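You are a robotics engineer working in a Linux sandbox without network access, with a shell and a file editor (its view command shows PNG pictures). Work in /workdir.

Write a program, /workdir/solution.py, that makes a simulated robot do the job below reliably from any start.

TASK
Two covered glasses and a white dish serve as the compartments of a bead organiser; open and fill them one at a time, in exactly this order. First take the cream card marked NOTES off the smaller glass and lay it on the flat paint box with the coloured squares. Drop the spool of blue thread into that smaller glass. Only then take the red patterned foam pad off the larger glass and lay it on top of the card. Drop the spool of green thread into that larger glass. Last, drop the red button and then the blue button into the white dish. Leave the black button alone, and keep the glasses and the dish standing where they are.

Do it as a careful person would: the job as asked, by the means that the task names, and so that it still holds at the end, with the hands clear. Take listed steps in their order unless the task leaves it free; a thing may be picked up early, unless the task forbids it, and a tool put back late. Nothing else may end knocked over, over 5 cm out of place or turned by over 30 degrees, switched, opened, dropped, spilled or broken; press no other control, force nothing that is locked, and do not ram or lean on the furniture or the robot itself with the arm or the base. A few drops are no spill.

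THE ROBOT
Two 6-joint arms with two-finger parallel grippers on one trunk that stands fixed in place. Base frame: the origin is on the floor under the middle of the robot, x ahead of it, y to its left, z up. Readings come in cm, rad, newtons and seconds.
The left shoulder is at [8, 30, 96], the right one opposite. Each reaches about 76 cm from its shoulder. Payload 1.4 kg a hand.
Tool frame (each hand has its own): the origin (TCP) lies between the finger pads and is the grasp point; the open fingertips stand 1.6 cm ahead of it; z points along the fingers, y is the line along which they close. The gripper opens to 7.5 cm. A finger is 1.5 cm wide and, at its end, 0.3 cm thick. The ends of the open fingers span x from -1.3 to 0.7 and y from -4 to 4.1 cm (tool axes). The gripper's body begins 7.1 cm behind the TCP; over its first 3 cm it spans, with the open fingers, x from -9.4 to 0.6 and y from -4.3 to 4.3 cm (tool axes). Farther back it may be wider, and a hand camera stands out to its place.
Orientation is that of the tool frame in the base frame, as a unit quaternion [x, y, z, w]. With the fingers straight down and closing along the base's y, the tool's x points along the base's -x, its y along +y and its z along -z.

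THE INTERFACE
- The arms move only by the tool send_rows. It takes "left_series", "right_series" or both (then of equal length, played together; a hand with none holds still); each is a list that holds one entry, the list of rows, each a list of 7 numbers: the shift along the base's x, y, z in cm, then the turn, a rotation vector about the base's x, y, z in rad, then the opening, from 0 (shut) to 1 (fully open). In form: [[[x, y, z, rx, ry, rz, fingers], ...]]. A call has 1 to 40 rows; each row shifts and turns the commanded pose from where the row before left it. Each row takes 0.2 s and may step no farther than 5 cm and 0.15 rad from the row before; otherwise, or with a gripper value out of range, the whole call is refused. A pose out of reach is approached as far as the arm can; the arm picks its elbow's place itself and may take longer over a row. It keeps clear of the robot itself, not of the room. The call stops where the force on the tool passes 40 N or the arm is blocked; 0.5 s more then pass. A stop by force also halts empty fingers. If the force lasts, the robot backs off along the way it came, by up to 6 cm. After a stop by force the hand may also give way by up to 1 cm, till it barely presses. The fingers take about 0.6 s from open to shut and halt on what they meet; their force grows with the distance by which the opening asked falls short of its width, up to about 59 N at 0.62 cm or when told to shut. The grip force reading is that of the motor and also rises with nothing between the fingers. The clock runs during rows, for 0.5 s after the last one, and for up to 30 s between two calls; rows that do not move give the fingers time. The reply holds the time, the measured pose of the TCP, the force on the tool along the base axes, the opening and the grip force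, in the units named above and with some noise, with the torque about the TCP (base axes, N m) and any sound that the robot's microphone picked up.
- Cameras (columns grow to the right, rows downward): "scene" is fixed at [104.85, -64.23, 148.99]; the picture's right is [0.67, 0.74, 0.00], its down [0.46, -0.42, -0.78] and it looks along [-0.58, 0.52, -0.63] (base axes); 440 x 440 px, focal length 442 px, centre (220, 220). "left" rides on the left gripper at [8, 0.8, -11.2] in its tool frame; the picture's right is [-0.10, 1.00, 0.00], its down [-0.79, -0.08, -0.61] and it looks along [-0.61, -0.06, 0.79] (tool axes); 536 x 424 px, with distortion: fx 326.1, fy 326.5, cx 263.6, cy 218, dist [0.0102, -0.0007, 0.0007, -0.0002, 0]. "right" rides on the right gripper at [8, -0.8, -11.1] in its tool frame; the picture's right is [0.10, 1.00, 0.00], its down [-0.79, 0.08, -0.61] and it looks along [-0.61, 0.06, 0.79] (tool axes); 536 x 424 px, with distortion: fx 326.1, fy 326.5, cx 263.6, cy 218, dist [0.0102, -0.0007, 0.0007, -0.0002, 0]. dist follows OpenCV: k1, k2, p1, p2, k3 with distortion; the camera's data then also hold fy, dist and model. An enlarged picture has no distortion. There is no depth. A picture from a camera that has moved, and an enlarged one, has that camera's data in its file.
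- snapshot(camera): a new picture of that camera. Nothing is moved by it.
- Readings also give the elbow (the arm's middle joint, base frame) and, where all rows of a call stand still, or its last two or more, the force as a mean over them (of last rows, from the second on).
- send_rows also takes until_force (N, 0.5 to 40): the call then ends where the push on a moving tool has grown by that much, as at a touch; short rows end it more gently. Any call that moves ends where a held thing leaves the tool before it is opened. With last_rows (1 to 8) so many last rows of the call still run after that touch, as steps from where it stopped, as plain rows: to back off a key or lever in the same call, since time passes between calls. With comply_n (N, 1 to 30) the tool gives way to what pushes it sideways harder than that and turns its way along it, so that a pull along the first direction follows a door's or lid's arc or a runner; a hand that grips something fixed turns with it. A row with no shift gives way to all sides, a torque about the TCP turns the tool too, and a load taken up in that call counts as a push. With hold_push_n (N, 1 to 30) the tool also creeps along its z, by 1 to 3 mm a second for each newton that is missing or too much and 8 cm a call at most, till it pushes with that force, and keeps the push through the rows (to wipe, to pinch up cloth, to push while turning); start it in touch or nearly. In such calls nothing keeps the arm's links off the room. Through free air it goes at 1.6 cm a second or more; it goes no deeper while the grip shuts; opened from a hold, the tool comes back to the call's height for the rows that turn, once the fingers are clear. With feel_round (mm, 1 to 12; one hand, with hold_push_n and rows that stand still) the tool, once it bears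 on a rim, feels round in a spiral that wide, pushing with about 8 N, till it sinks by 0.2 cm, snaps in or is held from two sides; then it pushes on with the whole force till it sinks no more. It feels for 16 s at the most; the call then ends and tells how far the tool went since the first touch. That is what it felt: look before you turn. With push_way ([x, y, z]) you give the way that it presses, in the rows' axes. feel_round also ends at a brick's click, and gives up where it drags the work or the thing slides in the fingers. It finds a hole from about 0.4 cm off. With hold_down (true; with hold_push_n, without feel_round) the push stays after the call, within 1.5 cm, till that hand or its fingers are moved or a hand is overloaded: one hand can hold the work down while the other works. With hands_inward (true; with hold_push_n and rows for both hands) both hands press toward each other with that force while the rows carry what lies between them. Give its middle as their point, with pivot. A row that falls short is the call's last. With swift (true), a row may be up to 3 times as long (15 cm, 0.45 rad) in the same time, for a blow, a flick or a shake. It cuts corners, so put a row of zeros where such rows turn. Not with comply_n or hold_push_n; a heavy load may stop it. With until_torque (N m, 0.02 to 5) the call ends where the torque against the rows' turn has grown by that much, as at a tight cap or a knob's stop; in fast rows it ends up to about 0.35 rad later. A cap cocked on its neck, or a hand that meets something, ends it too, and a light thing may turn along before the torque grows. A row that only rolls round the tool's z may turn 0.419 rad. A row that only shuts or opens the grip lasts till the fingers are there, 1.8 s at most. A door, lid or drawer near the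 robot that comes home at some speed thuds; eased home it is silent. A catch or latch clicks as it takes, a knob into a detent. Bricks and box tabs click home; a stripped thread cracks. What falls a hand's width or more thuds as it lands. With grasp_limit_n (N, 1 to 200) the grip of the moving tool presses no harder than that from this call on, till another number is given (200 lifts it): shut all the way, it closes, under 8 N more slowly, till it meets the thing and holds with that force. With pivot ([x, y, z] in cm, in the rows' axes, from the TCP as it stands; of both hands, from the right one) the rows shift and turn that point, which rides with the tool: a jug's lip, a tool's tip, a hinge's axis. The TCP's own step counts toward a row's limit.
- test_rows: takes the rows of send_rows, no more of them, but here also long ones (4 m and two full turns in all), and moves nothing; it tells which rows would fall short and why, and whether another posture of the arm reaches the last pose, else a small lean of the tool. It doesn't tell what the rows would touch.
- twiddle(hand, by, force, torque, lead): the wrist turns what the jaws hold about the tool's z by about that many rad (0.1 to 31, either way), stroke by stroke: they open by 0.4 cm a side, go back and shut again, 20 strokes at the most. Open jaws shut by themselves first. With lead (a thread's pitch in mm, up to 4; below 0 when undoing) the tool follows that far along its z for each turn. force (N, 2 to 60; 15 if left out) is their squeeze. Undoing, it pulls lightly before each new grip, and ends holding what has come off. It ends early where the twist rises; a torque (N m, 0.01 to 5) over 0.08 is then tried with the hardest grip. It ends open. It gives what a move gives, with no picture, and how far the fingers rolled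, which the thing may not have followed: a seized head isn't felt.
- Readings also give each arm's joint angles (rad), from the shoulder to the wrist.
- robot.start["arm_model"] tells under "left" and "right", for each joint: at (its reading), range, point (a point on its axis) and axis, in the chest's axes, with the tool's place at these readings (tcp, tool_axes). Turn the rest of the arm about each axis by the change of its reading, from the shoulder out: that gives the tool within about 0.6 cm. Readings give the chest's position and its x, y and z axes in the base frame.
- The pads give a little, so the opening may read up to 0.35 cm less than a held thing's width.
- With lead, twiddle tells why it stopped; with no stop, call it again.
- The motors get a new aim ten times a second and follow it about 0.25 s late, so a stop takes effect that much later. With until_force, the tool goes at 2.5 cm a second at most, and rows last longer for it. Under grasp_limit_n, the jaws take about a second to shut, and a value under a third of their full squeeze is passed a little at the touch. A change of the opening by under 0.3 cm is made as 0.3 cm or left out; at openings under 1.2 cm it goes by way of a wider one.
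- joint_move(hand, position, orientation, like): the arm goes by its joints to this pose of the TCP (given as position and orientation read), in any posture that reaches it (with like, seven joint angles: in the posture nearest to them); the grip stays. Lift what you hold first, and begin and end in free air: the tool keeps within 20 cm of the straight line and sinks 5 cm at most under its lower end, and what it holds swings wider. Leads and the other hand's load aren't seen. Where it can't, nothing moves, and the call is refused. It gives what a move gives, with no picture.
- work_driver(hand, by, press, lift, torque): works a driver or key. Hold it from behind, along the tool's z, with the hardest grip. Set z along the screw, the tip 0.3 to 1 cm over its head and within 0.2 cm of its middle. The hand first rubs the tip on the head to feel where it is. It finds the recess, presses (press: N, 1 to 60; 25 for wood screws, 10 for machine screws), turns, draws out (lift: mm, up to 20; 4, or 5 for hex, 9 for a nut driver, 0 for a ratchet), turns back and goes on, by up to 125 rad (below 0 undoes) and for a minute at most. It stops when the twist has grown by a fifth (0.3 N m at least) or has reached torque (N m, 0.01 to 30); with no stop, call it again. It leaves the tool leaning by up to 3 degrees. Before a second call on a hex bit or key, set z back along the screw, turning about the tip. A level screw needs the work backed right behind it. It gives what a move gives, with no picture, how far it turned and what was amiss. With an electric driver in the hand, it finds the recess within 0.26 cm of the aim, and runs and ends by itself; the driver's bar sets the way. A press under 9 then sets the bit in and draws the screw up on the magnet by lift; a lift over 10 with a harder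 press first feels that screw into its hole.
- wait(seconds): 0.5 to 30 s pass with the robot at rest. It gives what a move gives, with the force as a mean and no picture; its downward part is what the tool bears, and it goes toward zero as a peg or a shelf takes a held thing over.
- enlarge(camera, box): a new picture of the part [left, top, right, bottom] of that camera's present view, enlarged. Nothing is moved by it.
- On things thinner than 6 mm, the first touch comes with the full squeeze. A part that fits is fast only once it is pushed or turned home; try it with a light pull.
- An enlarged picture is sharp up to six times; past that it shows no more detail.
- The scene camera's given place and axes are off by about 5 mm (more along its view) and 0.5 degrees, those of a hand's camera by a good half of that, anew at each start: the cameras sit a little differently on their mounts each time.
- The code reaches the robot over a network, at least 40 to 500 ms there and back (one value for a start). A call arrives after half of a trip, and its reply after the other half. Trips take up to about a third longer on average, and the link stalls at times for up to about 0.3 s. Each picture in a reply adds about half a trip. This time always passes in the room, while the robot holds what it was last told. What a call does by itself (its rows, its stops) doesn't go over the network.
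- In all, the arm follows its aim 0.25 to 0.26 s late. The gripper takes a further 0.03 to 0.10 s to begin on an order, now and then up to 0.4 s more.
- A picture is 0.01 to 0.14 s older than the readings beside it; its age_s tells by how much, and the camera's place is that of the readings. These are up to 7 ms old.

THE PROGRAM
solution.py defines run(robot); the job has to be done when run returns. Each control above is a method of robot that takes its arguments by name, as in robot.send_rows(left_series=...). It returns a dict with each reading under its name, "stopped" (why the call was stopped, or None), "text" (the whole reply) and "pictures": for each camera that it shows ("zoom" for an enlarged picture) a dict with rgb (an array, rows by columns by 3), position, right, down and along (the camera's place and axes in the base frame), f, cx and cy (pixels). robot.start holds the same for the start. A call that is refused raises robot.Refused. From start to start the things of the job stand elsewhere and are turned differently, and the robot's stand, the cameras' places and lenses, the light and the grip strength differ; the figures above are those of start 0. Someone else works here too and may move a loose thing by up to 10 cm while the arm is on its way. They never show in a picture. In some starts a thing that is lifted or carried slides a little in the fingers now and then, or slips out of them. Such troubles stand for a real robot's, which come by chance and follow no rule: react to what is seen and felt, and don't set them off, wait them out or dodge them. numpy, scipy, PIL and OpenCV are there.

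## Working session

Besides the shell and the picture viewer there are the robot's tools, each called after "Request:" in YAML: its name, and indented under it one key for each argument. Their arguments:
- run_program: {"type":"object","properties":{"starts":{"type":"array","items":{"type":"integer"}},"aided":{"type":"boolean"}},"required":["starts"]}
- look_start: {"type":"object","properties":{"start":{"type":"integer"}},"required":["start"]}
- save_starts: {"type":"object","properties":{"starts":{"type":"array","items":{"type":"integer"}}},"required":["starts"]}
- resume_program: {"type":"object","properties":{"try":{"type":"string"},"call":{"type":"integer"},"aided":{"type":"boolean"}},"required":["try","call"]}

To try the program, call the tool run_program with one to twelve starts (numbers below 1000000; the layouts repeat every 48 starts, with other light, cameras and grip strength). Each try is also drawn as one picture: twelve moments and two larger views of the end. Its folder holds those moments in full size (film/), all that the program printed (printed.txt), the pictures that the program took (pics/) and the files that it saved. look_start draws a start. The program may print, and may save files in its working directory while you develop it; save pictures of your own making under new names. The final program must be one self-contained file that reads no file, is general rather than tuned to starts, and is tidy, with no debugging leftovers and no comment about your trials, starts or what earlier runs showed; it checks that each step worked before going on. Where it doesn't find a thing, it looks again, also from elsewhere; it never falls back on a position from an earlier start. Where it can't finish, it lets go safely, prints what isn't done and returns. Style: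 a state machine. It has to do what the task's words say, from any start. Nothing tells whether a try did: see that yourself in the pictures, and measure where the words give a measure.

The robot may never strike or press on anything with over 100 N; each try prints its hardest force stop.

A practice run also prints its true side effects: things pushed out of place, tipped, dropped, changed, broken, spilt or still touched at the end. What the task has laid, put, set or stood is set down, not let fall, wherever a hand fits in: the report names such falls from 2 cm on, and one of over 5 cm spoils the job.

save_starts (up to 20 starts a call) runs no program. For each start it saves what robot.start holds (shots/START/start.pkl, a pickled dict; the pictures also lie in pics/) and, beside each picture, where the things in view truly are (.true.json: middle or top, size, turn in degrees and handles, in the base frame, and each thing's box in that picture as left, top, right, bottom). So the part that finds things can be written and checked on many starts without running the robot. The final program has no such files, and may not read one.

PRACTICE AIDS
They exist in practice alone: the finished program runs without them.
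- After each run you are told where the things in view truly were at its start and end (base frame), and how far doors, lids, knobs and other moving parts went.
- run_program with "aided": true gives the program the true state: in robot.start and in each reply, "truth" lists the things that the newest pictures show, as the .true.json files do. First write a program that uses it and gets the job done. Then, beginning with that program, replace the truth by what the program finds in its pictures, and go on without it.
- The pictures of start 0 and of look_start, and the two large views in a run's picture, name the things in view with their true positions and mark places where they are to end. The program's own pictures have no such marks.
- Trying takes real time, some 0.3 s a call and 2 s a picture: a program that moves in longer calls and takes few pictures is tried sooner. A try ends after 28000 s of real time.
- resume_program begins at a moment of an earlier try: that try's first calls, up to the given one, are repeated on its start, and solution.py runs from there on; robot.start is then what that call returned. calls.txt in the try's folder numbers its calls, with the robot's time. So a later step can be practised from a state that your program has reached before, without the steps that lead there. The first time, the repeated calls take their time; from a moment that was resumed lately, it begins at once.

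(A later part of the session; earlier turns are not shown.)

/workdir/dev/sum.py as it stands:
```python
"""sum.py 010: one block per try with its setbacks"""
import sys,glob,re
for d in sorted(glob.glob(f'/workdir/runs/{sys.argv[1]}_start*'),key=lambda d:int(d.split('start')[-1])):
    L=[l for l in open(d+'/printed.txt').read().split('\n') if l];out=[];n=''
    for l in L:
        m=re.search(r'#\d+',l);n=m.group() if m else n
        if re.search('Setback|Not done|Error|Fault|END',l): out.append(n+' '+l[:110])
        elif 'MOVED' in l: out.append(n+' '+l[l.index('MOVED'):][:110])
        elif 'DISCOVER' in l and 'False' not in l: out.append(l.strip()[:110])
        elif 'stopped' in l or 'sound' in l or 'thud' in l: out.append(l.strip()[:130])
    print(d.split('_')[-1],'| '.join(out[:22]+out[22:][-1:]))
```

Request:
run_program:
  starts: [2016,2017,2018,2019,2020,2021,2022,2023,2024,2025,2026,2031]

```text
start 2016: the program ran to its end; ended at 408 s after 168 calls; force stops 0; side effects: none; picture: runs/020_start2016/film.png
truly, at the start (base frame, cm): chipboard journal card middle [57.1, 22.3, 88.1], turned -59.0 degrees; paint box middle [46.8, 2.4, 80.8], turned 12.0 degrees; thread spool middle [39.3, 24.2, 82.1], turned -42.0 degrees; glass of colour wash middle [57.1, 22.3, 84.0], turned -149.0 degrees; damask foam stamp middle [46.2, -26.1, 89.6], turned -143.0 degrees; thread spool middle [44.9, -46.3, 82.1], turned 5.0 degrees; rinse glass middle [46.2, -26.1, 84.6], turned -143.0 degrees; button middle [47.6, -36.0, 80.2], turned -168.0 degrees; glue dish middle [60.8, -47.4, 81.5], turned -99.0 degrees; button middle [43.4, -15.6, 80.2], turned -30.0 degrees; button middle [59.0, 33.3, 80.2], turned -90.0 degrees
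truly, at the end (base frame, cm): chipboard journal card middle [46.8, -0.3, 81.7], turned 16.0 degrees; paint box middle [46.8, 2.4, 80.8], turned 12.0 degrees; thread spool middle [57.9, 22.9, 83.3], turned -29.0 degrees; glass of colour wash middle [57.1, 22.3, 84.0], turned -149.0 degrees; damask foam stamp middle [47.1, -0.7, 82.2], turned -73.0 degrees; thread spool middle [46.9, -25.6, 83.3], turned 28.0 degrees; rinse glass middle [46.2, -26.1, 84.6], turned -143.0 degrees; button middle [60.3, -48.1, 81.0], turned 163.0 degrees; glue dish middle [60.8, -47.4, 81.5], turned -99.0 degrees; button middle [60.2, -45.9, 81.0], turned -60.0 degrees; button middle [59.0, 33.3, 80.2], turned -90.0 degrees
truly, parts that move: sienna brayer roller turns from 0 (shut) to 360 (open) degrees: 0 at the start, 0 to 0 on the way, 0 at the end; spare black brayer roller turns from 0 (shut) to 360 (open) degrees: 0 at the start, 0 to 0 on the way, 0 at the end

start 2017: the program ran to its end; ended at 399 s after 171 calls; force stops 0; side effects: none; picture: runs/020_start2017/film.png
truly, at the start (base frame, cm): chipboard journal card middle [42.8, 19.5, 88.1], turned 155.0 degrees; paint box middle [52.6, 2.3, 80.8], turned -168.0 degrees; thread spool middle [60.1, 18.3, 82.1], turned -93.0 degrees; glass of colour wash middle [42.8, 19.5, 84.0], turned 65.0 degrees; damask foam stamp middle [45.5, -18.7, 89.6], turned 105.0 degrees; thread spool middle [41.2, -28.6, 82.1], turned 82.0 degrees; rinse glass middle [45.5, -18.7, 84.6], turned 105.0 degrees; button middle [54.1, -41.6, 80.2], turned -25.0 degrees; glue dish middle [58.9, -30.0, 81.5], turned 162.0 degrees; button middle [47.5, -10.7, 80.2], turned 73.0 degrees; button middle [59.0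, 38.8, 80.2], turned -90.0 degrees; sienna brayer middle [77.5, -9.0, 81.3], turned -89.0 degrees; bottom tea-dyed page middle [81.0, -33.5, 80.0], its own corners [[66.7, -23.2, 80.0], [67.4, -44.8, 80.1], [95.3, -43.8, 80.0], [94.6, -22.2, 80.0]], 100% lying open; middle tea-dyed page middle [81.3, -33.9, 80.1], its own corners [[67.4, -23.0, 80.0], [67.3, -44.6, 80.1], [95.2, -44.8, 80.0], [95.3, -23.2, 80.1]], 100% lying open; top tea-dyed page middle [81.6, -34.3, 80.1], its own corners [[68.2, -22.8, 80.1], [67.1, -44.4, 80.1], [95.0, -45.8, 80.1], [96.1, -24.2, 80.1]], 100% lying open
truly, at the end (base frame, cm): chipboard journal card middle [51.3, 4.1, 81.7], turned 59.0 degrees; paint box middle [52.2, 2.3, 80.8], turned -168.0 degrees; thread spool middle [43.6, 19.5, 83.3], turned -115.0 degrees; glass of colour wash middle [42.8, 19.5, 84.0], turned 65.0 degrees; damask foam stamp middle [51.2, 4.5, 82.2], turned 151.0 degrees; thread spool middle [45.9, -19.0, 83.3], turned 106.0 degrees; rinse glass middle [45.5, -18.7, 84.6], turned 105.0 degrees; button middle [59.2, -31.2, 81.0], turned -16.0 degrees; glue dish middle [58.9, -30.0, 81.5], turned 162.0 degrees; button middle [58.9, -29.0, 81.0], turned 17.0 degrees; button middle [59.0, 38.8, 80.2], turned -90.0 degrees
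truly, parts that move: sienna brayer roller turns from 0 (shut) to 360 (open) degrees: 0 at the start, 0 to 0 on the way, 0 at the end; spare black brayer roller turns from 0 (shut) to 360 (open) degrees: 0 at the start, 0 to 0 on the way, 0 at the end

start 2018: the program ran to its end; ended at 457 s after 177 calls; force stops 0; side effects: none; picture: runs/020_start2018/film.png
truly, at the start (base frame, cm): chipboard journal card middle [41.1, 18.7, 88.1], turned 60.0 degrees; paint box middle [43.4, 4.4, 80.8], turned -1.0 degrees; thread spool middle [55.6, 18.8, 82.1], turned -159.0 degrees; glass of colour wash middle [41.1, 18.7, 84.0], turned -30.0 degrees; damask foam stamp middle [35.3, -11.1, 89.6], turned -151.0 degrees; thread spool middle [38.4, -24.2, 82.1], turned 58.0 degrees; rinse glass middle [35.3, -11.1, 84.6], turned -151.0 degrees; button middle [37.2, -36.6, 80.2], turned -106.0 degrees; glue dish middle [54.4, -28.7, 81.5], turned -86.0 degrees; button middle [36.0, -4.1, 80.2], turned -90.0 degrees; bottom tea-dyed page middle [76.0, -28.5, 80.0], its own corners [[61.7, -18.2, 80.0], [62.4, -39.8, 80.1], [90.3, -38.8, 80.0], [89.6, -17.2, 80.0]], 100% lying open; middle tea-dyed page middle [76.3, -28.9, 80.1], its own corners [[62.4, -18.0, 80.0], [62.3, -39.6, 80.1], [90.2, -39.8, 80.0], [90.3, -18.2, 80.1]], 100% lying open; top tea-dyed page middle [76.6, -29.3, 80.1], its own corners [[63.2, -17.8, 80.1], [62.1, -39.4, 80.1], [90.0, -40.8, 80.1], [91.1, -19.2, 80.1]], 100% lying open; sienna brayer middle [72.5, -4.0, 81.3], turned -89.0 degrees
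truly, at the end (base frame, cm): chipboard journal card middle [43.6, 2.3, 81.7], turned -22.0 degrees; paint box middle [43.8, 4.4, 80.8], turned 1.0 degrees; thread spool middle [40.8, 18.7, 83.3], turned -166.0 degrees; glass of colour wash middle [41.1, 18.7, 84.0], turned -30.0 degrees; damask foam stamp middle [43.8, 2.2, 82.2], turned -115.0 degrees; thread spool middle [36.0, -9.8, 83.3], turned 78.0 degrees; rinse glass middle [35.3, -11.1, 84.6], turned -151.0 degrees; button middle [54.4, -29.7, 81.0], turned -8.0 degrees; glue dish middle [54.4, -28.7, 81.5], turned -86.0 degrees; button middle [54.3, -27.5, 81.2], turned 114.0 degrees
truly, parts that move: sienna brayer roller turns from 0 (shut) to 360 (open) degrees: 0 at the start, 0 to 0 on the way, 0 at the end; spare black brayer roller turns from 0 (shut) to 360 (open) degrees: 0 at the start, 0 to 0 on the way, 0 at the end

start 2019: the program ran to its end; ended at 457 s after 184 calls; force stops 0; side effects: none; picture: runs/020_start2019/film.png
truly, at the start (base frame, cm): chipboard journal card middle [45.1, 22.9, 88.1], turned 70.0 degrees; paint box middle [47.4, 8.7, 80.8], turned 1.0 degrees; thread spool middle [53.2, 32.0, 82.1], turned 95.0 degrees; glass of colour wash middle [45.1, 22.9, 84.0], turned -20.0 degrees; damask foam stamp middle [45.4, -22.3, 89.6], turned 96.0 degrees; thread spool middle [54.5, -30.8, 82.1], turned 134.0 degrees; rinse glass middle [45.4, -22.3, 84.6], turned 96.0 degrees; button middle [54.0, -23.4, 80.2], turned -57.0 degrees; glue dish middle [51.6, -40.3, 81.5], turned 86.0 degrees; button middle [38.7, -1.0, 80.2], turned -113.0 degrees; button middle [59.0, 43.5, 80.2], turned -90.0 degrees; sienna brayer middle [77.5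, -29.0, 81.3], turned -89.0 degrees
truly, at the end (base frame, cm): chipboard journal card middle [46.3, 6.4, 81.7], turned -7.0 degrees; paint box middle [46.9, 8.7, 80.8], turned 1.0 degrees; thread spool middle [45.5, 23.1, 83.3], turned 64.0 degrees; glass of colour wash middle [45.1, 22.9, 84.0], turned -20.0 degrees; damask foam stamp middle [46.1, 7.0, 82.2], turned 123.0 degrees; thread spool middle [45.7, -21.4, 83.3], turned 147.0 degrees; rinse glass middle [45.4, -22.3, 84.6], turned 96.0 degrees; button middle [51.5, -41.5, 81.0], turned -5.0 degrees; glue dish middle [51.6, -40.3, 81.5], turned 86.0 degrees; button middle [51.7, -39.3, 81.0], turned 8.0 degrees; button middle [59.0, 43.5, 80.2], turned -90.0 degrees
truly, parts that move: sienna brayer roller turns from 0 (shut) to 360 (open) degrees: 0 at the start, 0 to 0 on the way, 0 at the end

start 2020: the program ran to its end; ended at 375 s after 173 calls; force stops 0; side effects: none; picture: runs/020_start2020/film.png
truly, at the start (base frame, cm): chipboard journal card middle [51.9, 21.9, 88.1], turned 160.0 degrees; paint box middle [54.3, 5.9, 80.8], turned -106.0 degrees; thread spool middle [60.1, 25.0, 82.1], turned 123.0 degrees; glass of colour wash middle [51.9, 21.9, 84.0], turned 69.0 degrees; damask foam stamp middle [43.8, -17.0, 89.6], turned -130.0 degrees; thread spool middle [49.3, -31.1, 82.1], turned -167.0 degrees; rinse glass middle [43.8, -17.0, 84.6], turned -130.0 degrees; button middle [47.3, -37.1, 80.2], turned -36.0 degrees; glue dish middle [61.2, -41.3, 81.5], turned 112.0 degrees; button middle [42.7, -4.3, 80.2], turned 128.0 degrees; button middle [59.0, 38.0, 80.2], turned -90.0 degrees; sienna brayer middle [77.5, -9.0, 81.3], turned -89.0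 degrees; bottom tea-dyed page middle [81.0, -33.5, 80.0], its own corners [[66.7, -23.2, 80.0], [67.4, -44.8, 80.1], [95.3, -43.8, 80.0], [94.6, -22.2, 80.0]], 100% lying open; spare black brayer middle [76.8, -54.0, 81.3], turned -87.0 degrees; middle tea-dyed page middle [81.3, -33.9, 80.1], its own corners [[67.4, -23.0, 80.0], [67.3, -44.6, 80.1], [95.2, -44.8, 80.0], [95.3, -23.2, 80.1]], 100% lying open; top tea-dyed page middle [81.6, -34.3, 80.1], its own corners [[68.2, -22.8, 80.1], [67.1, -44.4, 80.1], [95.0, -45.8, 80.1], [96.1, -24.2, 80.1]], 100% lying open
truly, at the end (base frame, cm): chipboard journal card middle [51.7, 6.3, 81.7], turned 160.0 degrees; paint box middle [54.3, 5.9, 80.8], turned -106.0 degrees; thread spool middle [51.7, 21.9, 83.3], turned 114.0 degrees; glass of colour wash middle [51.9, 21.9, 84.0], turned 70.0 degrees; damask foam stamp middle [51.8, 6.9, 82.2], turned -115.0 degrees; thread spool middle [43.1, -17.3, 83.3], turned -161.0 degrees; rinse glass middle [43.8, -17.0, 84.6], turned -130.0 degrees; button middle [60.9, -42.3, 81.0], turned -47.0 degrees; glue dish middle [61.2, -41.3, 81.5], turned 112.0 degrees; button middle [61.0, -39.8, 81.0], turned 80.0 degrees; button middle [59.0, 38.0, 80.2], turned -90.0 degrees
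truly, parts that move: sienna brayer roller turns from 0 (shut) to 360 (open) degrees: 0 at the start, 0 to 0 on the way, 0 at the end; spare black brayer roller turns from 0 (shut) to 360 (open) degrees: 0 at the start, 0 to 0 on the way, 0 at the end

start 2021: the program ran to its end; ended at 415 s after 188 calls; force stops 0; side effects: none; picture: runs/020_start2021/film.png
truly, at the start (base frame, cm): chipboard journal card middle [43.9, 46.3, 88.1], turned 144.0 degrees; paint box middle [48.1, 23.8, 80.8], turned -117.0 degrees; thread spool middle [57.9, 49.5, 82.1], turned -86.0 degrees; glass of colour wash middle [43.9, 46.3, 84.0], turned 54.0 degrees; damask foam stamp middle [43.0, -0.1, 89.6], turned -49.0 degrees; thread spool middle [48.0, -16.0, 82.1], turned -168.0 degrees; rinse glass middle [43.0, -0.1, 84.6], turned -49.0 degrees; button middle [40.6, -24.7, 80.2], turned -70.0 degrees; glue dish middle [57.1, -13.1, 81.5], turned -12.0 degrees; button middle [40.2, 7.0, 80.2], turned -84.0 degrees; button middle [59.0, 62.4, 80.2], turned -90.0 degrees; bottom tea-dyed page middle [81.0, -28.5, 80.0], its own corners [[66.7, -18.2, 80.0], [67.4, -39.8, 80.1], [95.3, -38.8, 80.0], [94.6, -17.2, 80.0]], 100% lying open; middle tea-dyed page middle [81.3, -28.9, 80.1], its own corners [[67.4, -18.0, 80.0], [67.3, -39.6, 80.1], [95.2, -39.8, 80.0], [95.3, -18.2, 80.1]], 100% lying open; top tea-dyed page middle [81.6, -29.3, 80.1], its own corners [[68.2, -17.8, 80.1], [67.1, -39.4, 80.1], [95.0, -40.8, 80.1], [96.1, -19.2, 80.1]], 100% lying open; sienna brayer middle [77.5, -4.0, 81.3], turned -89.0 degrees
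truly, at the end (base frame, cm): chipboard journal card middle [46.2, 24.2, 81.7], turned 147.0 degrees; paint box middle [47.9, 23.7, 80.8], turned -117.0 degrees; thread spool middle [44.2, 46.5, 83.3], turned -80.0 degrees; glass of colour wash middle [43.9, 46.3, 84.0], turned 54.0 degrees; damask foam stamp middle [46.4, 24.2, 82.2], turned -83.0 degrees; thread spool middle [43.2, -0.4, 83.3], turned -153.0 degrees; rinse glass middle [43.0, -0.1, 84.6], turned -49.0 degrees; button middle [56.6, -13.6, 81.0], turned -161.0 degrees; glue dish middle [57.1, -13.1, 81.5], turned -12.0 degrees; button middle [57.5, -12.2, 81.2], turned 171.0 degrees
truly, parts that move: sienna brayer roller turns from 0 (shut) to 360 (open) degrees: 0 at the start, 0 to 0 on the way, 0 at the end

start 2022: the program ran to its end; ended at 466 s after 184 calls; force stops 0; side effects: none; picture: runs/020_start2022/film.png
truly, at the start (base frame, cm): chipboard journal card middle [45.6, 37.5, 88.1], turned 21.0 degrees; paint box middle [53.0, 15.8, 80.8], turned 28.0 degrees; thread spool middle [59.5, 36.9, 82.1], turned 174.0 degrees; glass of colour wash middle [45.6, 37.5, 84.0], turned -69.0 degrees; damask foam stamp middle [45.6, -5.0, 89.6], turned 76.0 degrees; thread spool middle [43.0, -26.7, 82.1], turned 61.0 degrees; rinse glass middle [45.6, -5.0, 84.6], turned 76.0 degrees; button middle [50.6, -21.6, 80.2], turned -110.0 degrees; glue dish middle [58.9, -14.0, 81.5], turned -117.0 degrees; button middle [39.2, -1.4, 80.2], turned -160.0 degrees; sienna brayer middle [77.5, -9.0, 81.3], turned -89.0 degrees; bottom tea-dyed page middle [81.0, -33.5, 80.0], its own corners [[66.7, -23.2, 80.0], [67.4, -44.8, 80.1], [95.3, -43.8, 80.0], [94.6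, -22.2, 80.0]], 100% lying open; spare black brayer middle [76.8, -54.0, 81.3], turned -87.0 degrees; middle tea-dyed page middle [81.3, -33.9, 80.1], its own corners [[67.4, -23.0, 80.0], [67.3, -44.6, 80.1], [95.2, -44.8, 80.0], [95.3, -23.2, 80.1]], 100% lying open; top tea-dyed page middle [81.6, -34.3, 80.1], its own corners [[68.2, -22.8, 80.1], [67.1, -44.4, 80.1], [95.0, -45.8, 80.1], [96.1, -24.2, 80.1]], 100% lying open
truly, at the end (base frame, cm): chipboard journal card middle [54.6, 13.7, 81.7], turned 6.0 degrees; paint box middle [53.0, 15.8, 80.8], turned 28.0 degrees; thread spool middle [45.1, 38.4, 83.3], turned 169.0 degrees; glass of colour wash middle [45.6, 37.5, 84.0], turned -69.0 degrees; damask foam stamp middle [54.2, 14.4, 82.2], turned 93.0 degrees; thread spool middle [46.7, -5.1, 83.7], turned 104.0 degrees; rinse glass middle [45.6, -5.0, 84.6], turned 76.0 degrees; button middle [58.8, -14.9, 81.0], turned -87.0 degrees; glue dish middle [58.9, -14.0, 81.5], turned -117.0 degrees; button middle [58.4, -12.6, 81.0], turned -48.0 degrees
truly, parts that move: sienna brayer roller turns from 0 (shut) to 360 (open) degrees: 0 at the start, 0 to 0 on the way, 0 at the end

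start 2023: the program ran to its end; ended at 437 s after 169 calls; force stops 0; side effects: none; picture: runs/020_start2023/film.png
truly, at the start (base frame, cm): chipboard journal card middle [60.9, 43.3, 88.1], turned -174.0 degrees; paint box middle [56.7, 28.6, 80.8], turned 92.0 degrees; thread spool middle [53.4, 63.7, 82.1], turned -54.0 degrees; glass of colour wash middle [60.9, 43.3, 84.0], turned 96.0 degrees; damask foam stamp middle [40.3, 19.4, 89.6], turned 159.0 degrees; thread spool middle [39.8, 4.8, 82.1], turned 118.0 degrees; rinse glass middle [40.3, 19.4, 84.6], turned 159.0 degrees; button middle [45.9, -1.5, 80.2], turned -80.0 degrees; glue dish middle [59.0, 5.9, 81.5], turned 102.0 degrees; button middle [39.2, 34.6, 80.2], turned 9.0 degrees; button middle [59.0, 66.8, 80.2], turned -90.0 degrees; sienna brayer middle [77.5, -4.0, 81.3], turned -89.0 degrees
truly, at the end (base frame, cm): chipboard journal card middle [59.4, 28.4, 81.7], turned 144.0 degrees; paint box middle [56.7, 28.6, 80.8], turned 92.0 degrees; thread spool middle [61.3, 43.4, 83.3], turned -73.0 degrees; glass of colour wash middle [60.9, 43.3, 84.0], turned 96.0 degrees; damask foam stamp middle [59.9, 28.2, 82.2], turned -160.0 degrees; thread spool middle [40.1, 19.6, 83.3], turned 151.0 degrees; rinse glass middle [40.3, 19.4, 84.6], turned 159.0 degrees; button middle [59.1, 4.7, 81.0], turned -171.0 degrees; glue dish middle [59.0, 5.9, 81.5], turned 102.0 degrees; button middle [59.0, 7.0, 81.0], turned -1.0 degrees
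truly, parts that move: sienna brayer roller turns from 0 (shut) to 360 (open) degrees: 0 at the start, 0 to 0 on the way, 0 at the end

start 2024: the program ran to its end; ended at 483 s after 190 calls; force stops 0; side effects: none; picture: runs/020_start2024/film.png
truly, at the start (base frame, cm): chipboard journal card middle [54.2, 5.4, 88.1], turned 84.0 degrees; paint box middle [56.4, -10.0, 80.8], turned 167.0 degrees; thread spool middle [57.4, 12.4, 82.1], turned -21.0 degrees; glass of colour wash middle [54.2, 5.4, 84.0], turned -6.0 degrees; damask foam stamp middle [45.8, -25.2, 89.6], turned 65.0 degrees; thread spool middle [41.9, -34.6, 82.1], turned -47.0 degrees; rinse glass middle [45.8, -25.2, 84.6], turned 65.0 degrees; button middle [38.3, -46.1, 80.2], turned 75.0 degrees; glue dish middle [56.9, -53.1, 81.5], turned 10.0 degrees; button middle [37.4, -11.6, 80.2], turned 43.0 degrees; button middle [59.0, 28.5, 80.2], turned -90.0 degrees
truly, at the end (base frame, cm): chipboard journal card middle [57.3, -7.0, 81.7], turned 142.0 degrees; paint box middle [56.2, -9.9, 80.8], turned 167.0 degrees; thread spool middle [54.5, 5.1, 82.6], turned 2.0 degrees; glass of colour wash middle [54.2, 5.4, 84.0], turned -6.0 degrees; damask foam stamp middle [57.6, -7.0, 82.2], turned 62.0 degrees; thread spool middle [45.7, -25.8, 83.3], turned -42.0 degrees; rinse glass middle [45.8, -25.2, 84.6], turned 65.0 degrees; button middle [56.5, -53.9, 81.0], turned 77.0 degrees; glue dish middle [56.9, -53.1, 81.5], turned 10.0 degrees; button middle [57.0, -52.0, 81.2], turned -55.0 degrees; button middle [59.0, 28.5, 80.2], turned -90.0 degrees
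truly, parts that move: sienna brayer roller turns from 0 (shut) to 360 (open) degrees: 0 at the start, 0 to 0 on the way, 0 at the end; spare black brayer roller turns from 0 (shut) to 360 (open) degrees: 0 at the start, 0 to 0 on the way, 0 at the end

start 2025: the program ran to its end; ended at 400 s after 172 calls; force stops 0; side effects: none; picture: runs/020_start2025/film.png
truly, at the start (base frame, cm): chipboard journal card middle [47.3, 45.2, 88.1], turned -118.0 degrees; paint box middle [49.3, 29.8, 80.8], turned -12.0 degrees; thread spool middle [39.1, 48.0, 82.1], turned 120.0 degrees; glass of colour wash middle [47.3, 45.2, 84.0], turned 152.0 degrees; damask foam stamp middle [40.2, 6.5, 89.6], turned -1.0 degrees; thread spool middle [36.3, -7.0, 82.1], turned -173.0 degrees; rinse glass middle [40.2, 6.5, 84.6], turned -1.0 degrees; button middle [50.4, -5.0, 80.2], turned -78.0 degrees; glue dish middle [57.4, -16.5, 81.5], turned -101.0 degrees; button middle [39.8, 16.2, 80.2], turned 31.0 degrees; sienna brayer middle [72.5, -9.0, 81.3], turned -89.0 degrees; bottom tea-dyed page middle [76.0, -33.5, 80.0], its own corners [[61.7, -23.2, 80.0], [62.4, -44.8, 80.1], [90.3, -43.8, 80.0], [89.6, -22.2, 80.0]], 100% lying open; middle tea-dyed page middle [76.3, -33.9, 80.1], its own corners [[62.4, -23.0, 80.0], [62.3, -44.6, 80.1], [90.2, -44.8, 80.0], [90.3, -23.2, 80.1]], 100% lying open; top tea-dyed page middle [76.6, -34.3, 80.1], its own corners [[63.2, -22.8, 80.1], [62.1, -44.4, 80.1], [90.0, -45.8, 80.1], [91.1, -24.2, 80.1]], 100% lying open; spare black brayer middle [71.8, -54.0, 81.3], turned -87.0 degrees
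truly, at the end (base frame, cm): chipboard journal card middle [48.9, 27.5, 81.7], turned -173.0 degrees; paint box middle [49.3, 29.8, 80.8], turned -12.0 degrees; thread spool middle [40.7, 7.3, 83.3], turned 45.0 degrees; glass of colour wash middle [47.3, 45.2, 84.0], turned 152.0 degrees; damask foam stamp middle [49.4, 27.4, 82.2], turned 81.0 degrees; thread spool middle [47.2, 44.8, 83.3], turned -85.0 degrees; rinse glass middle [40.2, 6.5, 84.6], turned -1.0 degrees; button middle [57.5, -17.6, 81.0], turned -64.0 degrees; glue dish middle [57.4, -16.5, 81.5], turned -101.0 degrees; button middle [57.6, -15.5, 81.2], turned 133.0 degrees
truly, parts that move: sienna brayer roller turns from 0 (shut) to 360 (open) degrees: 0 at the start, 0 to 0 on the way, 0 at the end

start 2026: the program ran to its end; ended at 411 s after 178 calls; force stops 0; side effects: none; picture: runs/020_start2026/film.png
truly, at the start (base frame, cm): chipboard journal card middle [44.9, 35.1, 88.1], turned 174.0 degrees; paint box middle [59.9, 15.9, 80.8], turned -14.0 degrees; thread spool middle [60.2, 37.4, 82.1], turned -152.0 degrees; glass of colour wash middle [44.9, 35.1, 84.0], turned 84.0 degrees; damask foam stamp middle [61.8, -3.5, 89.6], turned 148.0 degrees; thread spool middle [48.4, -14.7, 82.1], turned 169.0 degrees; rinse glass middle [61.8, -3.5, 84.6], turned 148.0 degrees; button middle [42.2, -16.4, 80.2], turned 179.0 degrees; glue dish middle [55.8, -27.0, 81.5], turned 119.0 degrees; button middle [49.4, 4.5, 80.2], turned -125.0 degrees
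truly, at the end (base frame, cm): chipboard journal card middle [59.3, 12.8, 81.7], turned 161.0 degrees; paint box middle [59.9, 15.9, 80.8], turned -14.0 degrees; thread spool middle [45.2, 35.4, 83.3], turned -160.0 degrees; glass of colour wash middle [44.9, 35.1, 84.0], turned 84.0 degrees; damask foam stamp middle [59.6, 13.1, 82.2], turned 95.0 degrees; thread spool middle [61.4, -3.1, 83.3], turned 172.0 degrees; rinse glass middle [61.8, -3.5, 84.6], turned 148.0 degrees; button middle [55.8, -28.0, 81.0], turned -106.0 degrees; glue dish middle [55.8, -27.0, 81.5], turned 119.0 degrees; button middle [55.6, -25.9, 81.2], turned 109.0 degrees
truly, parts that move: sienna brayer roller turns from 0 (shut) to 360 (open) degrees: 0 at the start, 0 to 0 on the way, 0 at the end; spare black brayer roller turns from 0 (shut) to 360 (open) degrees: 0 at the start, 0 to 0 on the way, 0 at the end

start 2031: the program ran to its end; ended at 406 s after 168 calls; force stops 0; side effects: none; picture: runs/020_start2031/film.png
truly, at the start (base frame, cm): chipboard journal card middle [54.3, 31.6, 88.1], turned 122.0 degrees; paint box middle [57.1, 15.0, 80.8], turned -85.0 degrees; thread spool middle [53.6, 63.6, 82.1], turned 129.0 degrees; glass of colour wash middle [54.3, 31.6, 84.0], turned 32.0 degrees; damask foam stamp middle [39.4, 11.3, 89.6], turned 93.0 degrees; thread spool middle [40.8, 2.9, 82.1], turned -148.0 degrees; rinse glass middle [39.4, 11.3, 84.6], turned 93.0 degrees; button middle [46.0, -21.8, 80.2], turned -139.0 degrees; glue dish middle [55.6, -1.1, 81.5], turned -92.0 degrees; button middle [40.7, 17.0, 80.2], turned 58.0 degrees; button middle [59.0, 65.7, 80.2], turned -90.0 degrees; sienna brayer middle [77.5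, -9.0, 81.3], turned -89.0 degrees; bottom tea-dyed page middle [81.0, -33.5, 80.0], its own corners [[66.7, -23.2, 80.0], [67.4, -44.8, 80.1], [95.3, -43.8, 80.0], [94.6, -22.2, 80.0]], 100% lying open; spare black brayer middle [76.8, -54.0, 81.3], turned -87.0 degrees; middle tea-dyed page middle [81.3, -33.9, 80.1], its own corners [[67.4, -23.0, 80.0], [67.3, -44.6, 80.1], [95.2, -44.8, 80.0], [95.3, -23.2, 80.1]], 100% lying open; top tea-dyed page middle [81.6, -34.3, 80.1], its own corners [[68.2, -22.8, 80.1], [67.1, -44.4, 80.1], [95.0, -45.8, 80.1], [96.1, -24.2, 80.1]], 100% lying open
truly, at the end (base frame, cm): chipboard journal card middle [52.8, 15.1, 81.7], turned 137.0 degrees; paint box middle [57.1, 15.0, 80.8], turned -85.0 degrees; thread spool middle [54.5, 31.0, 83.3], turned 104.0 degrees; glass of colour wash middle [54.3, 31.6, 84.0], turned 32.0 degrees; damask foam stamp middle [52.6, 14.2, 82.2], turned 113.0 degrees; thread spool middle [38.7, 10.6, 83.3], turned -148.0 degrees; rinse glass middle [39.4, 11.3, 84.6], turned 93.0 degrees; button middle [55.2, -2.2, 81.0], turned -124.0 degrees; glue dish middle [55.6, -1.1, 81.5], turned -92.0 degrees; button middle [56.0, 0.5, 81.0], turned -42.0 degrees
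truly, parts that move: sienna brayer roller turns from 0 (shut) to 360 (open) degrees: 0 at the start, 0 to 0 on the way, 0 at the end
```

```bash
cd /workdir && python dev/sum.py 020 | tail -60; ls; ls runs 2>/dev/null | tail
```

```text
start2016 #101 MOVED foam pad [ 0.81 -0.11 -0.  ]| #167 END t=408 calls 169 cpu 48
start2017 #59 MOVED card [-0.22 -0.77  0.  ]| #103 MOVED green spool [ 5.63 -0.97  0.  ]| #103 Setback in GRASP: the green spool has moved| #170 END t=398 calls 172 cpu 51
start2018 #98 MOVED foam pad [ 0.84 -0.73 -0.1 ]| #121 Setback in GRASP: the red button is not seen where it was| #125 MOVED red button [2.9  4.62 0.01]| #147 Setback in APPROACH: the blue button is not seen where it was| #176 END t=457 calls 178 cpu 61
start2019 #107 MOVED foam pad [-0.02  0.68  0.05]| #183 END t=457 calls 185 cpu 47
start2020 #61 MOVED card [ 0.71 -0.44  0.11]| #172 END t=375 calls 174 cpu 50
start2021 #63 MOVED card [ 1.05 -1.07 -0.08]| #155 MOVED blue button [ 6.88 -1.06  0.01]| #155 Setback in GRASP: the blue button has moved| #187 END t=415 calls 189 cpu 45
start2022 #46 Setback in GRASP: the fingers missed the card| #52 MOVED card [ 0.33 -0.69 -0.04]| #71 MOVED card [ 0.9   0.61 -0.04]| #112 MOVED foam pad [ 0.45  0.61 -0.03]| #117 MOVED green spool [ 1.76 -6.19 -0.01]| #117 Setback in GRASP: the green spool has moved| #179 MOVED foam pad [ 0.86 -0.77  0.02]| #183 END t=466 calls 185 cpu 58
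start2023 #60 MOVED card [ 0.52 -0.8  -0.01]| #103 MOVED foam pad [ 0.69 -0.31  0.1 ]| #168 END t=437 calls 170 cpu 45
start2024 #152 stopped in row 12 (right hand): the held thing left the tool; the commanded pose is now the measured one ['stopped in row 12 | #152 Setback in CARRY: the load slipped out of the fingers| #154 DISCOVER blue button (array([ 45.23, -18.89,  80.  ]), 'Shape', None)| #157 Setback in APPROACH: the blue button is not seen where it was| #189 END t=483 calls 191 cpu 53
start2025 #56 MOVED card [ 0.77  0.57 -0.02]| #101 MOVED foam pad [ 1.4  -0.21 -0.02]| #171 END t=400 calls 173 cpu 46
start2026 #60 MOVED card [ 0.49 -0.6   0.07]| #103 MOVED foam pad [0.93 0.09 0.04]| #177 END t=411 calls 179 cpu 40
start2031 #59 MOVED card [ 0.44 -0.62 -0.02]| #99 MOVED foam pad [-0.14 -1.08 -0.1 ]| #167 END t=406 calls 169 cpu 49
dev
pics
runs
shots
solution.py
start0
020_start2018
020_start2019
020_start2020
020_start2021
020_start2022
020_start2023
020_start2024
020_start2025
020_start2026
020_start2031
```

```bash
cd /workdir && cat dev/build.py
```

```text
"""python dev/build.py [dev]: joins dev/src into solution.py (dev: with the recording wrapper); always writes dev/sol.py"""
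import glob,sys
src='\n\n'.join(open(f).read() for f in sorted(glob.glob('/workdir/dev/src/*.py')))
open('/workdir/dev/sol.py','w').write(src)
long=[i+1 for i,l in enumerate(src.split('\n')) if len(l)>100]
if long: print('long lines',long)
if 'dev' in sys.argv[1:]: open('/workdir/solution.py','w').write(src+'\n\n'+open('/workdir/dev/wrap.py').read()+''.join(open(f).read() for f in sys.argv[2:]))
if 'final' in sys.argv[1:]: open('/workdir/solution.py','w').write(src)
print(src.count('\n'),'lines')
```

```bash
cd /workdir && ls runs/020_start2025 runs/020_start2025/film; grep -n "" runs/020_start2024/printed.txt | sed -n '1,400p' | tail -60 | cut -c1-220
```

```text
runs/020_start2025:
calls.txt
cases.pkl
film
film.png
log.pkl
pics
printed.txt
solution.py

runs/020_start2025/film:
00_0s.png
01_21s.png
02_50s.png
03_74s.png
04_97s.png
05_115s.png
06_152s.png
07_179s.png
08_220s.png
09_263s.png
10_338s.png
11_400s.png
341:
342:
343:
344:
345:
346:
347:
348:
349:
350:
351:
352:
353:
354:
355:
356:
357:
358:
359:
360:
361:
362:
363:
364:
365:
366:
367:
368:
369:
370:
371:
372:
373:
374:
375:
376:
377:
378:
379:
380:
381:
382:
383:
384:
385:
386:
387:
388:
389:
390:
391:
392:
393:
394:
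395:
396:
397:
398:
399:
400:
```

```bash
cd /workdir && python dev/build.py final && wc solution.py && cat dev/src/7_job.py
```

```text
1806 lines
 1806  9779 85529 solution.py
# ---------------------------------------------------------------------------------------------
# The job
# ---------------------------------------------------------------------------------------------

PATIENCE = 60       # states that one step may pass through before it is given up
TABLE_PRESS = 0.55  # how far below the table the soft arm is sent, to be sure that it touches


class State(enum.Enum):
    START = enum.auto()
    SURVEY = enum.auto()
    LOCATE = enum.auto()
    PLAN = enum.auto()
    APPROACH = enum.auto()
    GRASP = enum.auto()
    CARRY = enum.auto()
    RELEASE = enum.auto()
    VERIFY = enum.auto()
    RECOVER = enum.auto()
    REVIEW = enum.auto()
    FINISH = enum.auto()
    DONE = enum.auto()


class Job:
    """The state machine; each state is the method of its name and returns the next state."""

    def __init__(self, robot):
        self.world = world = World(robot.start)
        self.rig = Rig(robot, world)
        self.task = [(world.card, world.box), (world.spools["blue"], world.small_glass),
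                     (world.pad, world.card), (world.spools["green"], world.large_glass),
                     (world.buttons["red"], world.dish), (world.buttons["blue"], world.dish)]
        self.steps = list(self.task)
        self.patience = PATIENCE
        self.reviewed = False
        self.arm = world.arms[0]
        self.kind = self.grip = self.destination = self.delivery = None
        self.way_out = []           # the stages that lead the hand out of a tight place
        self.doubted = None         # a thing that was not seen where it was expected
        self.confirmed = None       # a doubted thing that a closer look has found

    @property
    def item(self):
        return self.steps[0][0]

    @property
    def target(self):
        return self.steps[0][1]

    def run(self):
        state = State.START
        while state is not State.DONE:
            self.patience -= 1
            if self.patience < 0:
                state = State.FINISH
            try:
                state = getattr(self, state.name.lower())()
            except Setback as setback:
                print(f"Setback in {state.name}: {setback}")
                state = State.RECOVER
            except Exception as fault:
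                print(f"Fault in {state.name}: {fault!r}")
                state = State.DONE if state is State.FINISH else State.FINISH

    # States

    def start(self):
        """Takes the hands up and away from the table."""
        for arm in self.world.arms:
            self.rig.lift_forearm(arm)
        return State.SURVEY

    def survey(self):
        """Finds the things, then views them in varied postures to fit the robot's errors."""
        world = self.world
        views = list(self.rig.sweep())
        world.take_stock(views, 7.0, 1)
        spools, buttons = world.spools, world.buttons
        subjects = ([world.pad, world.dish, world.box, spools["green"], buttons["red"]],
                    [world.card, world.box, spools["blue"], world.card, buttons["blue"]])
        for arm, things in zip(world.arms[::-1], subjects):
            visited = [USUAL_POSTURE]
            for thing in things:
                if thing.frame and (view := self.rig.look_at(arm, thing.pos, 30, thing, visited)):
                    views.append(view)
                    visited.append(arm.posture)
        world.take_stock(views, 5.0, 1)
        world.take_stock(views, 1.5, 2)
        world.calibrated = True
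        return State.LOCATE

    def locate(self):
        """Seeks whatever the step needs, or must keep clear of, that is missing or in doubt."""
        for thing in (self.world.card, self.world.pad, self.item, self.target):
            if not thing.frame or thing is self.doubted:
                self.seek(thing)
        return State.VERIFY if self.item.support is self.target else State.PLAN

    def plan(self):
        """Chooses the arm and the grip; a thing that no arm can deliver is first set down anew."""
        world, item = self.world, self.item
        for arm in world.arms:
            self.rig.park(arm)
        choices = [(grip, kind, arm) for arm in world.arms for kind, grip
                   in enumerate(map(Planner(world, arm).best, grips(world, arm, item))) if grip]
        choices.sort(key=lambda choice: choice[0].cost)
        for destination in [self.target] + ([] if item.shape.flat else [None]):
            least = np.inf
            for grip, kind, arm in choices:
                if grip.cost + 4 > least:
                    break
                way = Planner(world, arm).best(releases(world, arm, item, grip.hold, destination))
                if way and grip.cost + way.cost < least:
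                    least, self.grip, self.kind, self.arm = grip.cost + way.cost, grip, kind, arm
            if least < np.inf:
                self.destination = destination
                return State.APPROACH
        self.doubted, self.patience = item, self.patience - PATIENCE // 4
        raise Setback(f"neither hand has a way to move the {item.name}")

    def approach(self):
        """Brings the hand near the item, looks at it, and fits the grip to what it sees."""
        arm, frame = self.arm, self.item.frame
        self.rig.travel(arm, self.grip.posture, self.grip.stages[0].gap)
        self.expect(self.item)
        self.grip = Planner(self.world, arm).best(grips(self.world, arm, self.item)[self.kind])
        if not self.grip or length(self.item.pos - frame.pos) > 1.5:
            return State.PLAN
        return State.GRASP if length(self.grip.posture - arm.posture) < 0.4 else State.APPROACH

    def grasp(self):
        """Closes in with a last look, shuts the fingers, checks their gap and lifts the item."""
        arm, rig, item = self.arm, self.rig, self.item
        clear, before, *stages = self.grip.stages
        self.way_out, planned = [clear], item.pos
        rig.glide(arm, clear, before)
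        if not item.shape.flat:
            self.expect(item)
            if length(item.pos - planned) > 0.6:
                raise Setback(f"the {item.name} has moved")
        before, around, closing, lifted = (stage.moved(item.pos - planned)
                                           for stage in (before, *stages))
        rig.settle(arm, before)
        self.way_out, self.doubted, self.confirmed = [before, clear], item, None
        item.tried.append(around.rot)
        rig.glide(arm, around)
        if item.shape.flat or item.shape.thread:
            rig.settle(arm, around)
            rig.glide(arm, closing)
        else:
            rig.glide(arm, closing.moved(-TABLE_PRESS * UP))
        rig.set_gap(arm, 0.0, grasp_limit_n=LIGHT_GRIP)
        width = item.shape.width
        if not width / 3 < arm.gap < width + (1.0 if item.shape.flat else 0.25):
            raise Setback(f"the fingers missed the {item.name}")
        arm.take(item, self.grip.hold)
        self.way_out, self.doubted = [replace(clear, gap=0.0)], None
        rig.glide(arm, lifted)
        rig.set_gap(arm, 0.0, grasp_limit_n=FIRM_GRIP)
        self.way_out = []
        return State.CARRY

    def carry(self):
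        """Brings the load over its destination, looks at that, and fits the release to it."""
        arm = self.arm
        if self.doubted:
            self.seek(self.doubted)
        self.rig.travel(arm, self.plan_delivery().posture)
        if self.destination:
            self.expect(self.destination)
        self.delivery = self.plan_delivery()
        return State.RELEASE if length(self.delivery.posture - arm.posture) < 0.4 else State.CARRY

    def release(self):
        """Lowers the load, opens the fingers and takes them away."""
        arm, rig = self.arm, self.rig
        above, lowest, opened, *away = self.delivery.stages
        self.way_out = [above]
        rig.glide(arm, above)
        rig.glide(arm, lowest)
        rig.settle(arm, lowest)
        pose, self.way_out = arm.let_go(), away
        if self.item.shape.flat:
            self.item.support = self.destination
            self.item.put(*pose)
        rig.set_gap(arm, opened.gap)
        self.withdraw()
        return State.VERIFY if self.destination else State.LOCATE

    def verify(self):
        """Goes on to the next step only once the item is seen where it belongs."""
        if not self.in_place(self.item, self.target):
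            self.doubted = self.item
            return State.LOCATE
        self.steps.pop(0)
        self.patience, self.doubted, self.confirmed = PATIENCE, None, None
        if self.steps:
            return State.LOCATE
        return State.FINISH if self.reviewed else State.REVIEW

    def recover(self):
        """Frees the hand after a setback and takes the step up again where it stands."""
        arm = self.arm
        if arm.load or self.way_out:
            self.rig.set_gap(arm, 0.0 if arm.load else self.way_out[0].gap)
        self.withdraw()
        if not self.world.calibrated:
            return State.SURVEY
        if arm.load:
            return State.CARRY
        if not self.steps:
            return State.REVIEW
        fell_in = (self.item.touched and not self.item.frame and self.target.shape.floor
                   and self.target.inset(self.item.last_place) > -5)
        return State.VERIFY if fell_in else State.LOCATE

    def review(self):
        """Takes up again any step that no longer holds; a buried thing counts as last seen."""
        buried = (self.world.card, self.world.buttons["red"])
        self.steps = [(item, target) for item, target in self.task if not (
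            item.support is target if item in buried else self.in_place(item, target))]
        self.reviewed, self.doubted = True, self.item if self.steps else None
        return State.LOCATE if self.steps else State.FINISH

    def finish(self):
        """Reports what is left, puts a load back where it was taken and clears the hands."""
        arm, rig = self.arm, self.rig
        for item, target in self.steps:
            print(f"Not done: the {item.name} to the {target.name}")
        with contextlib.suppress(Setback):
            self.withdraw()
            if arm.load:
                clear, before, around, closing, lifted = self.grip.stages
                rig.travel(arm, solve_posture(arm.base, lifted.pos, lifted.rot))
                rig.glide(arm, closing)
                arm.let_go()
                rig.set_gap(arm, closing.gap)
                rig.glide(arm, around, before, clear)
        for each in self.world.arms:
            with contextlib.suppress(Setback):
                rig.park(each)
        return State.DONE

    # What the states share

    def expect(self, thing):
        """Looks through the working hand's camera, and doubts a thing that it does not show."""
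        view = self.rig.snap(self.arm)
        if not (self.world.observe(view, thing) or thing is self.confirmed
                or view.presence(thing.shape, *thing.pose, view.free) > 0.6):
            self.doubted = thing
            raise Setback(f"the {thing.name} is not seen where it was")

    def seek(self, thing):
        """Looks for a thing where it was last known, and then all over the table."""
        world, rig = self.world, self.rig

        def views():
            if thing.last_place is not None:
                yield from rig.close_ups(thing.last_place, 36, thing, 3)
            yield from rig.sweep()

        for view in views():
            if world.observe(view, thing):
                self.doubted, self.confirmed = None, thing
                return
            if world.discover(view, thing) and world.observe(view, thing):
                self.doubted = self.confirmed = None
                return
        self.patience -= PATIENCE // 3
        raise Setback(f"the {thing.name} cannot be found")

    def plan_delivery(self):
        """The best way to let go of the load; what cannot be delivered is set down instead."""
        arm = self.arm
        way = Planner(self.world, arm).best(
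            releases(self.world, arm, arm.load, arm.hold, self.destination))
        if not way:
            self.destination = self.target if arm.load.shape.flat else None
            raise Setback(f"the hand has no way to put the {arm.load.name} down there")
        return way

    def withdraw(self):
        while self.way_out:
            self.rig.glide(self.arm, self.way_out.pop(0))

    def in_place(self, item, target):
        """Whether a look from above shows the item on or in its target."""
        middle = target.pos + target.shape.height / 2 * UP
        for view in self.rig.close_ups(middle, 27, target, 2):
            if item.shape.flat:
                if self.world.observe(view, item):
                    return item.support is target and target.inset(item.pos) > 0
            else:
                self.world.observe(view, target)
                if self.world.shows_inside(view, item, target):
                    item.frame, item.support = None, target
                    return True
        return False


def run(robot):
    Job(robot).run()
```

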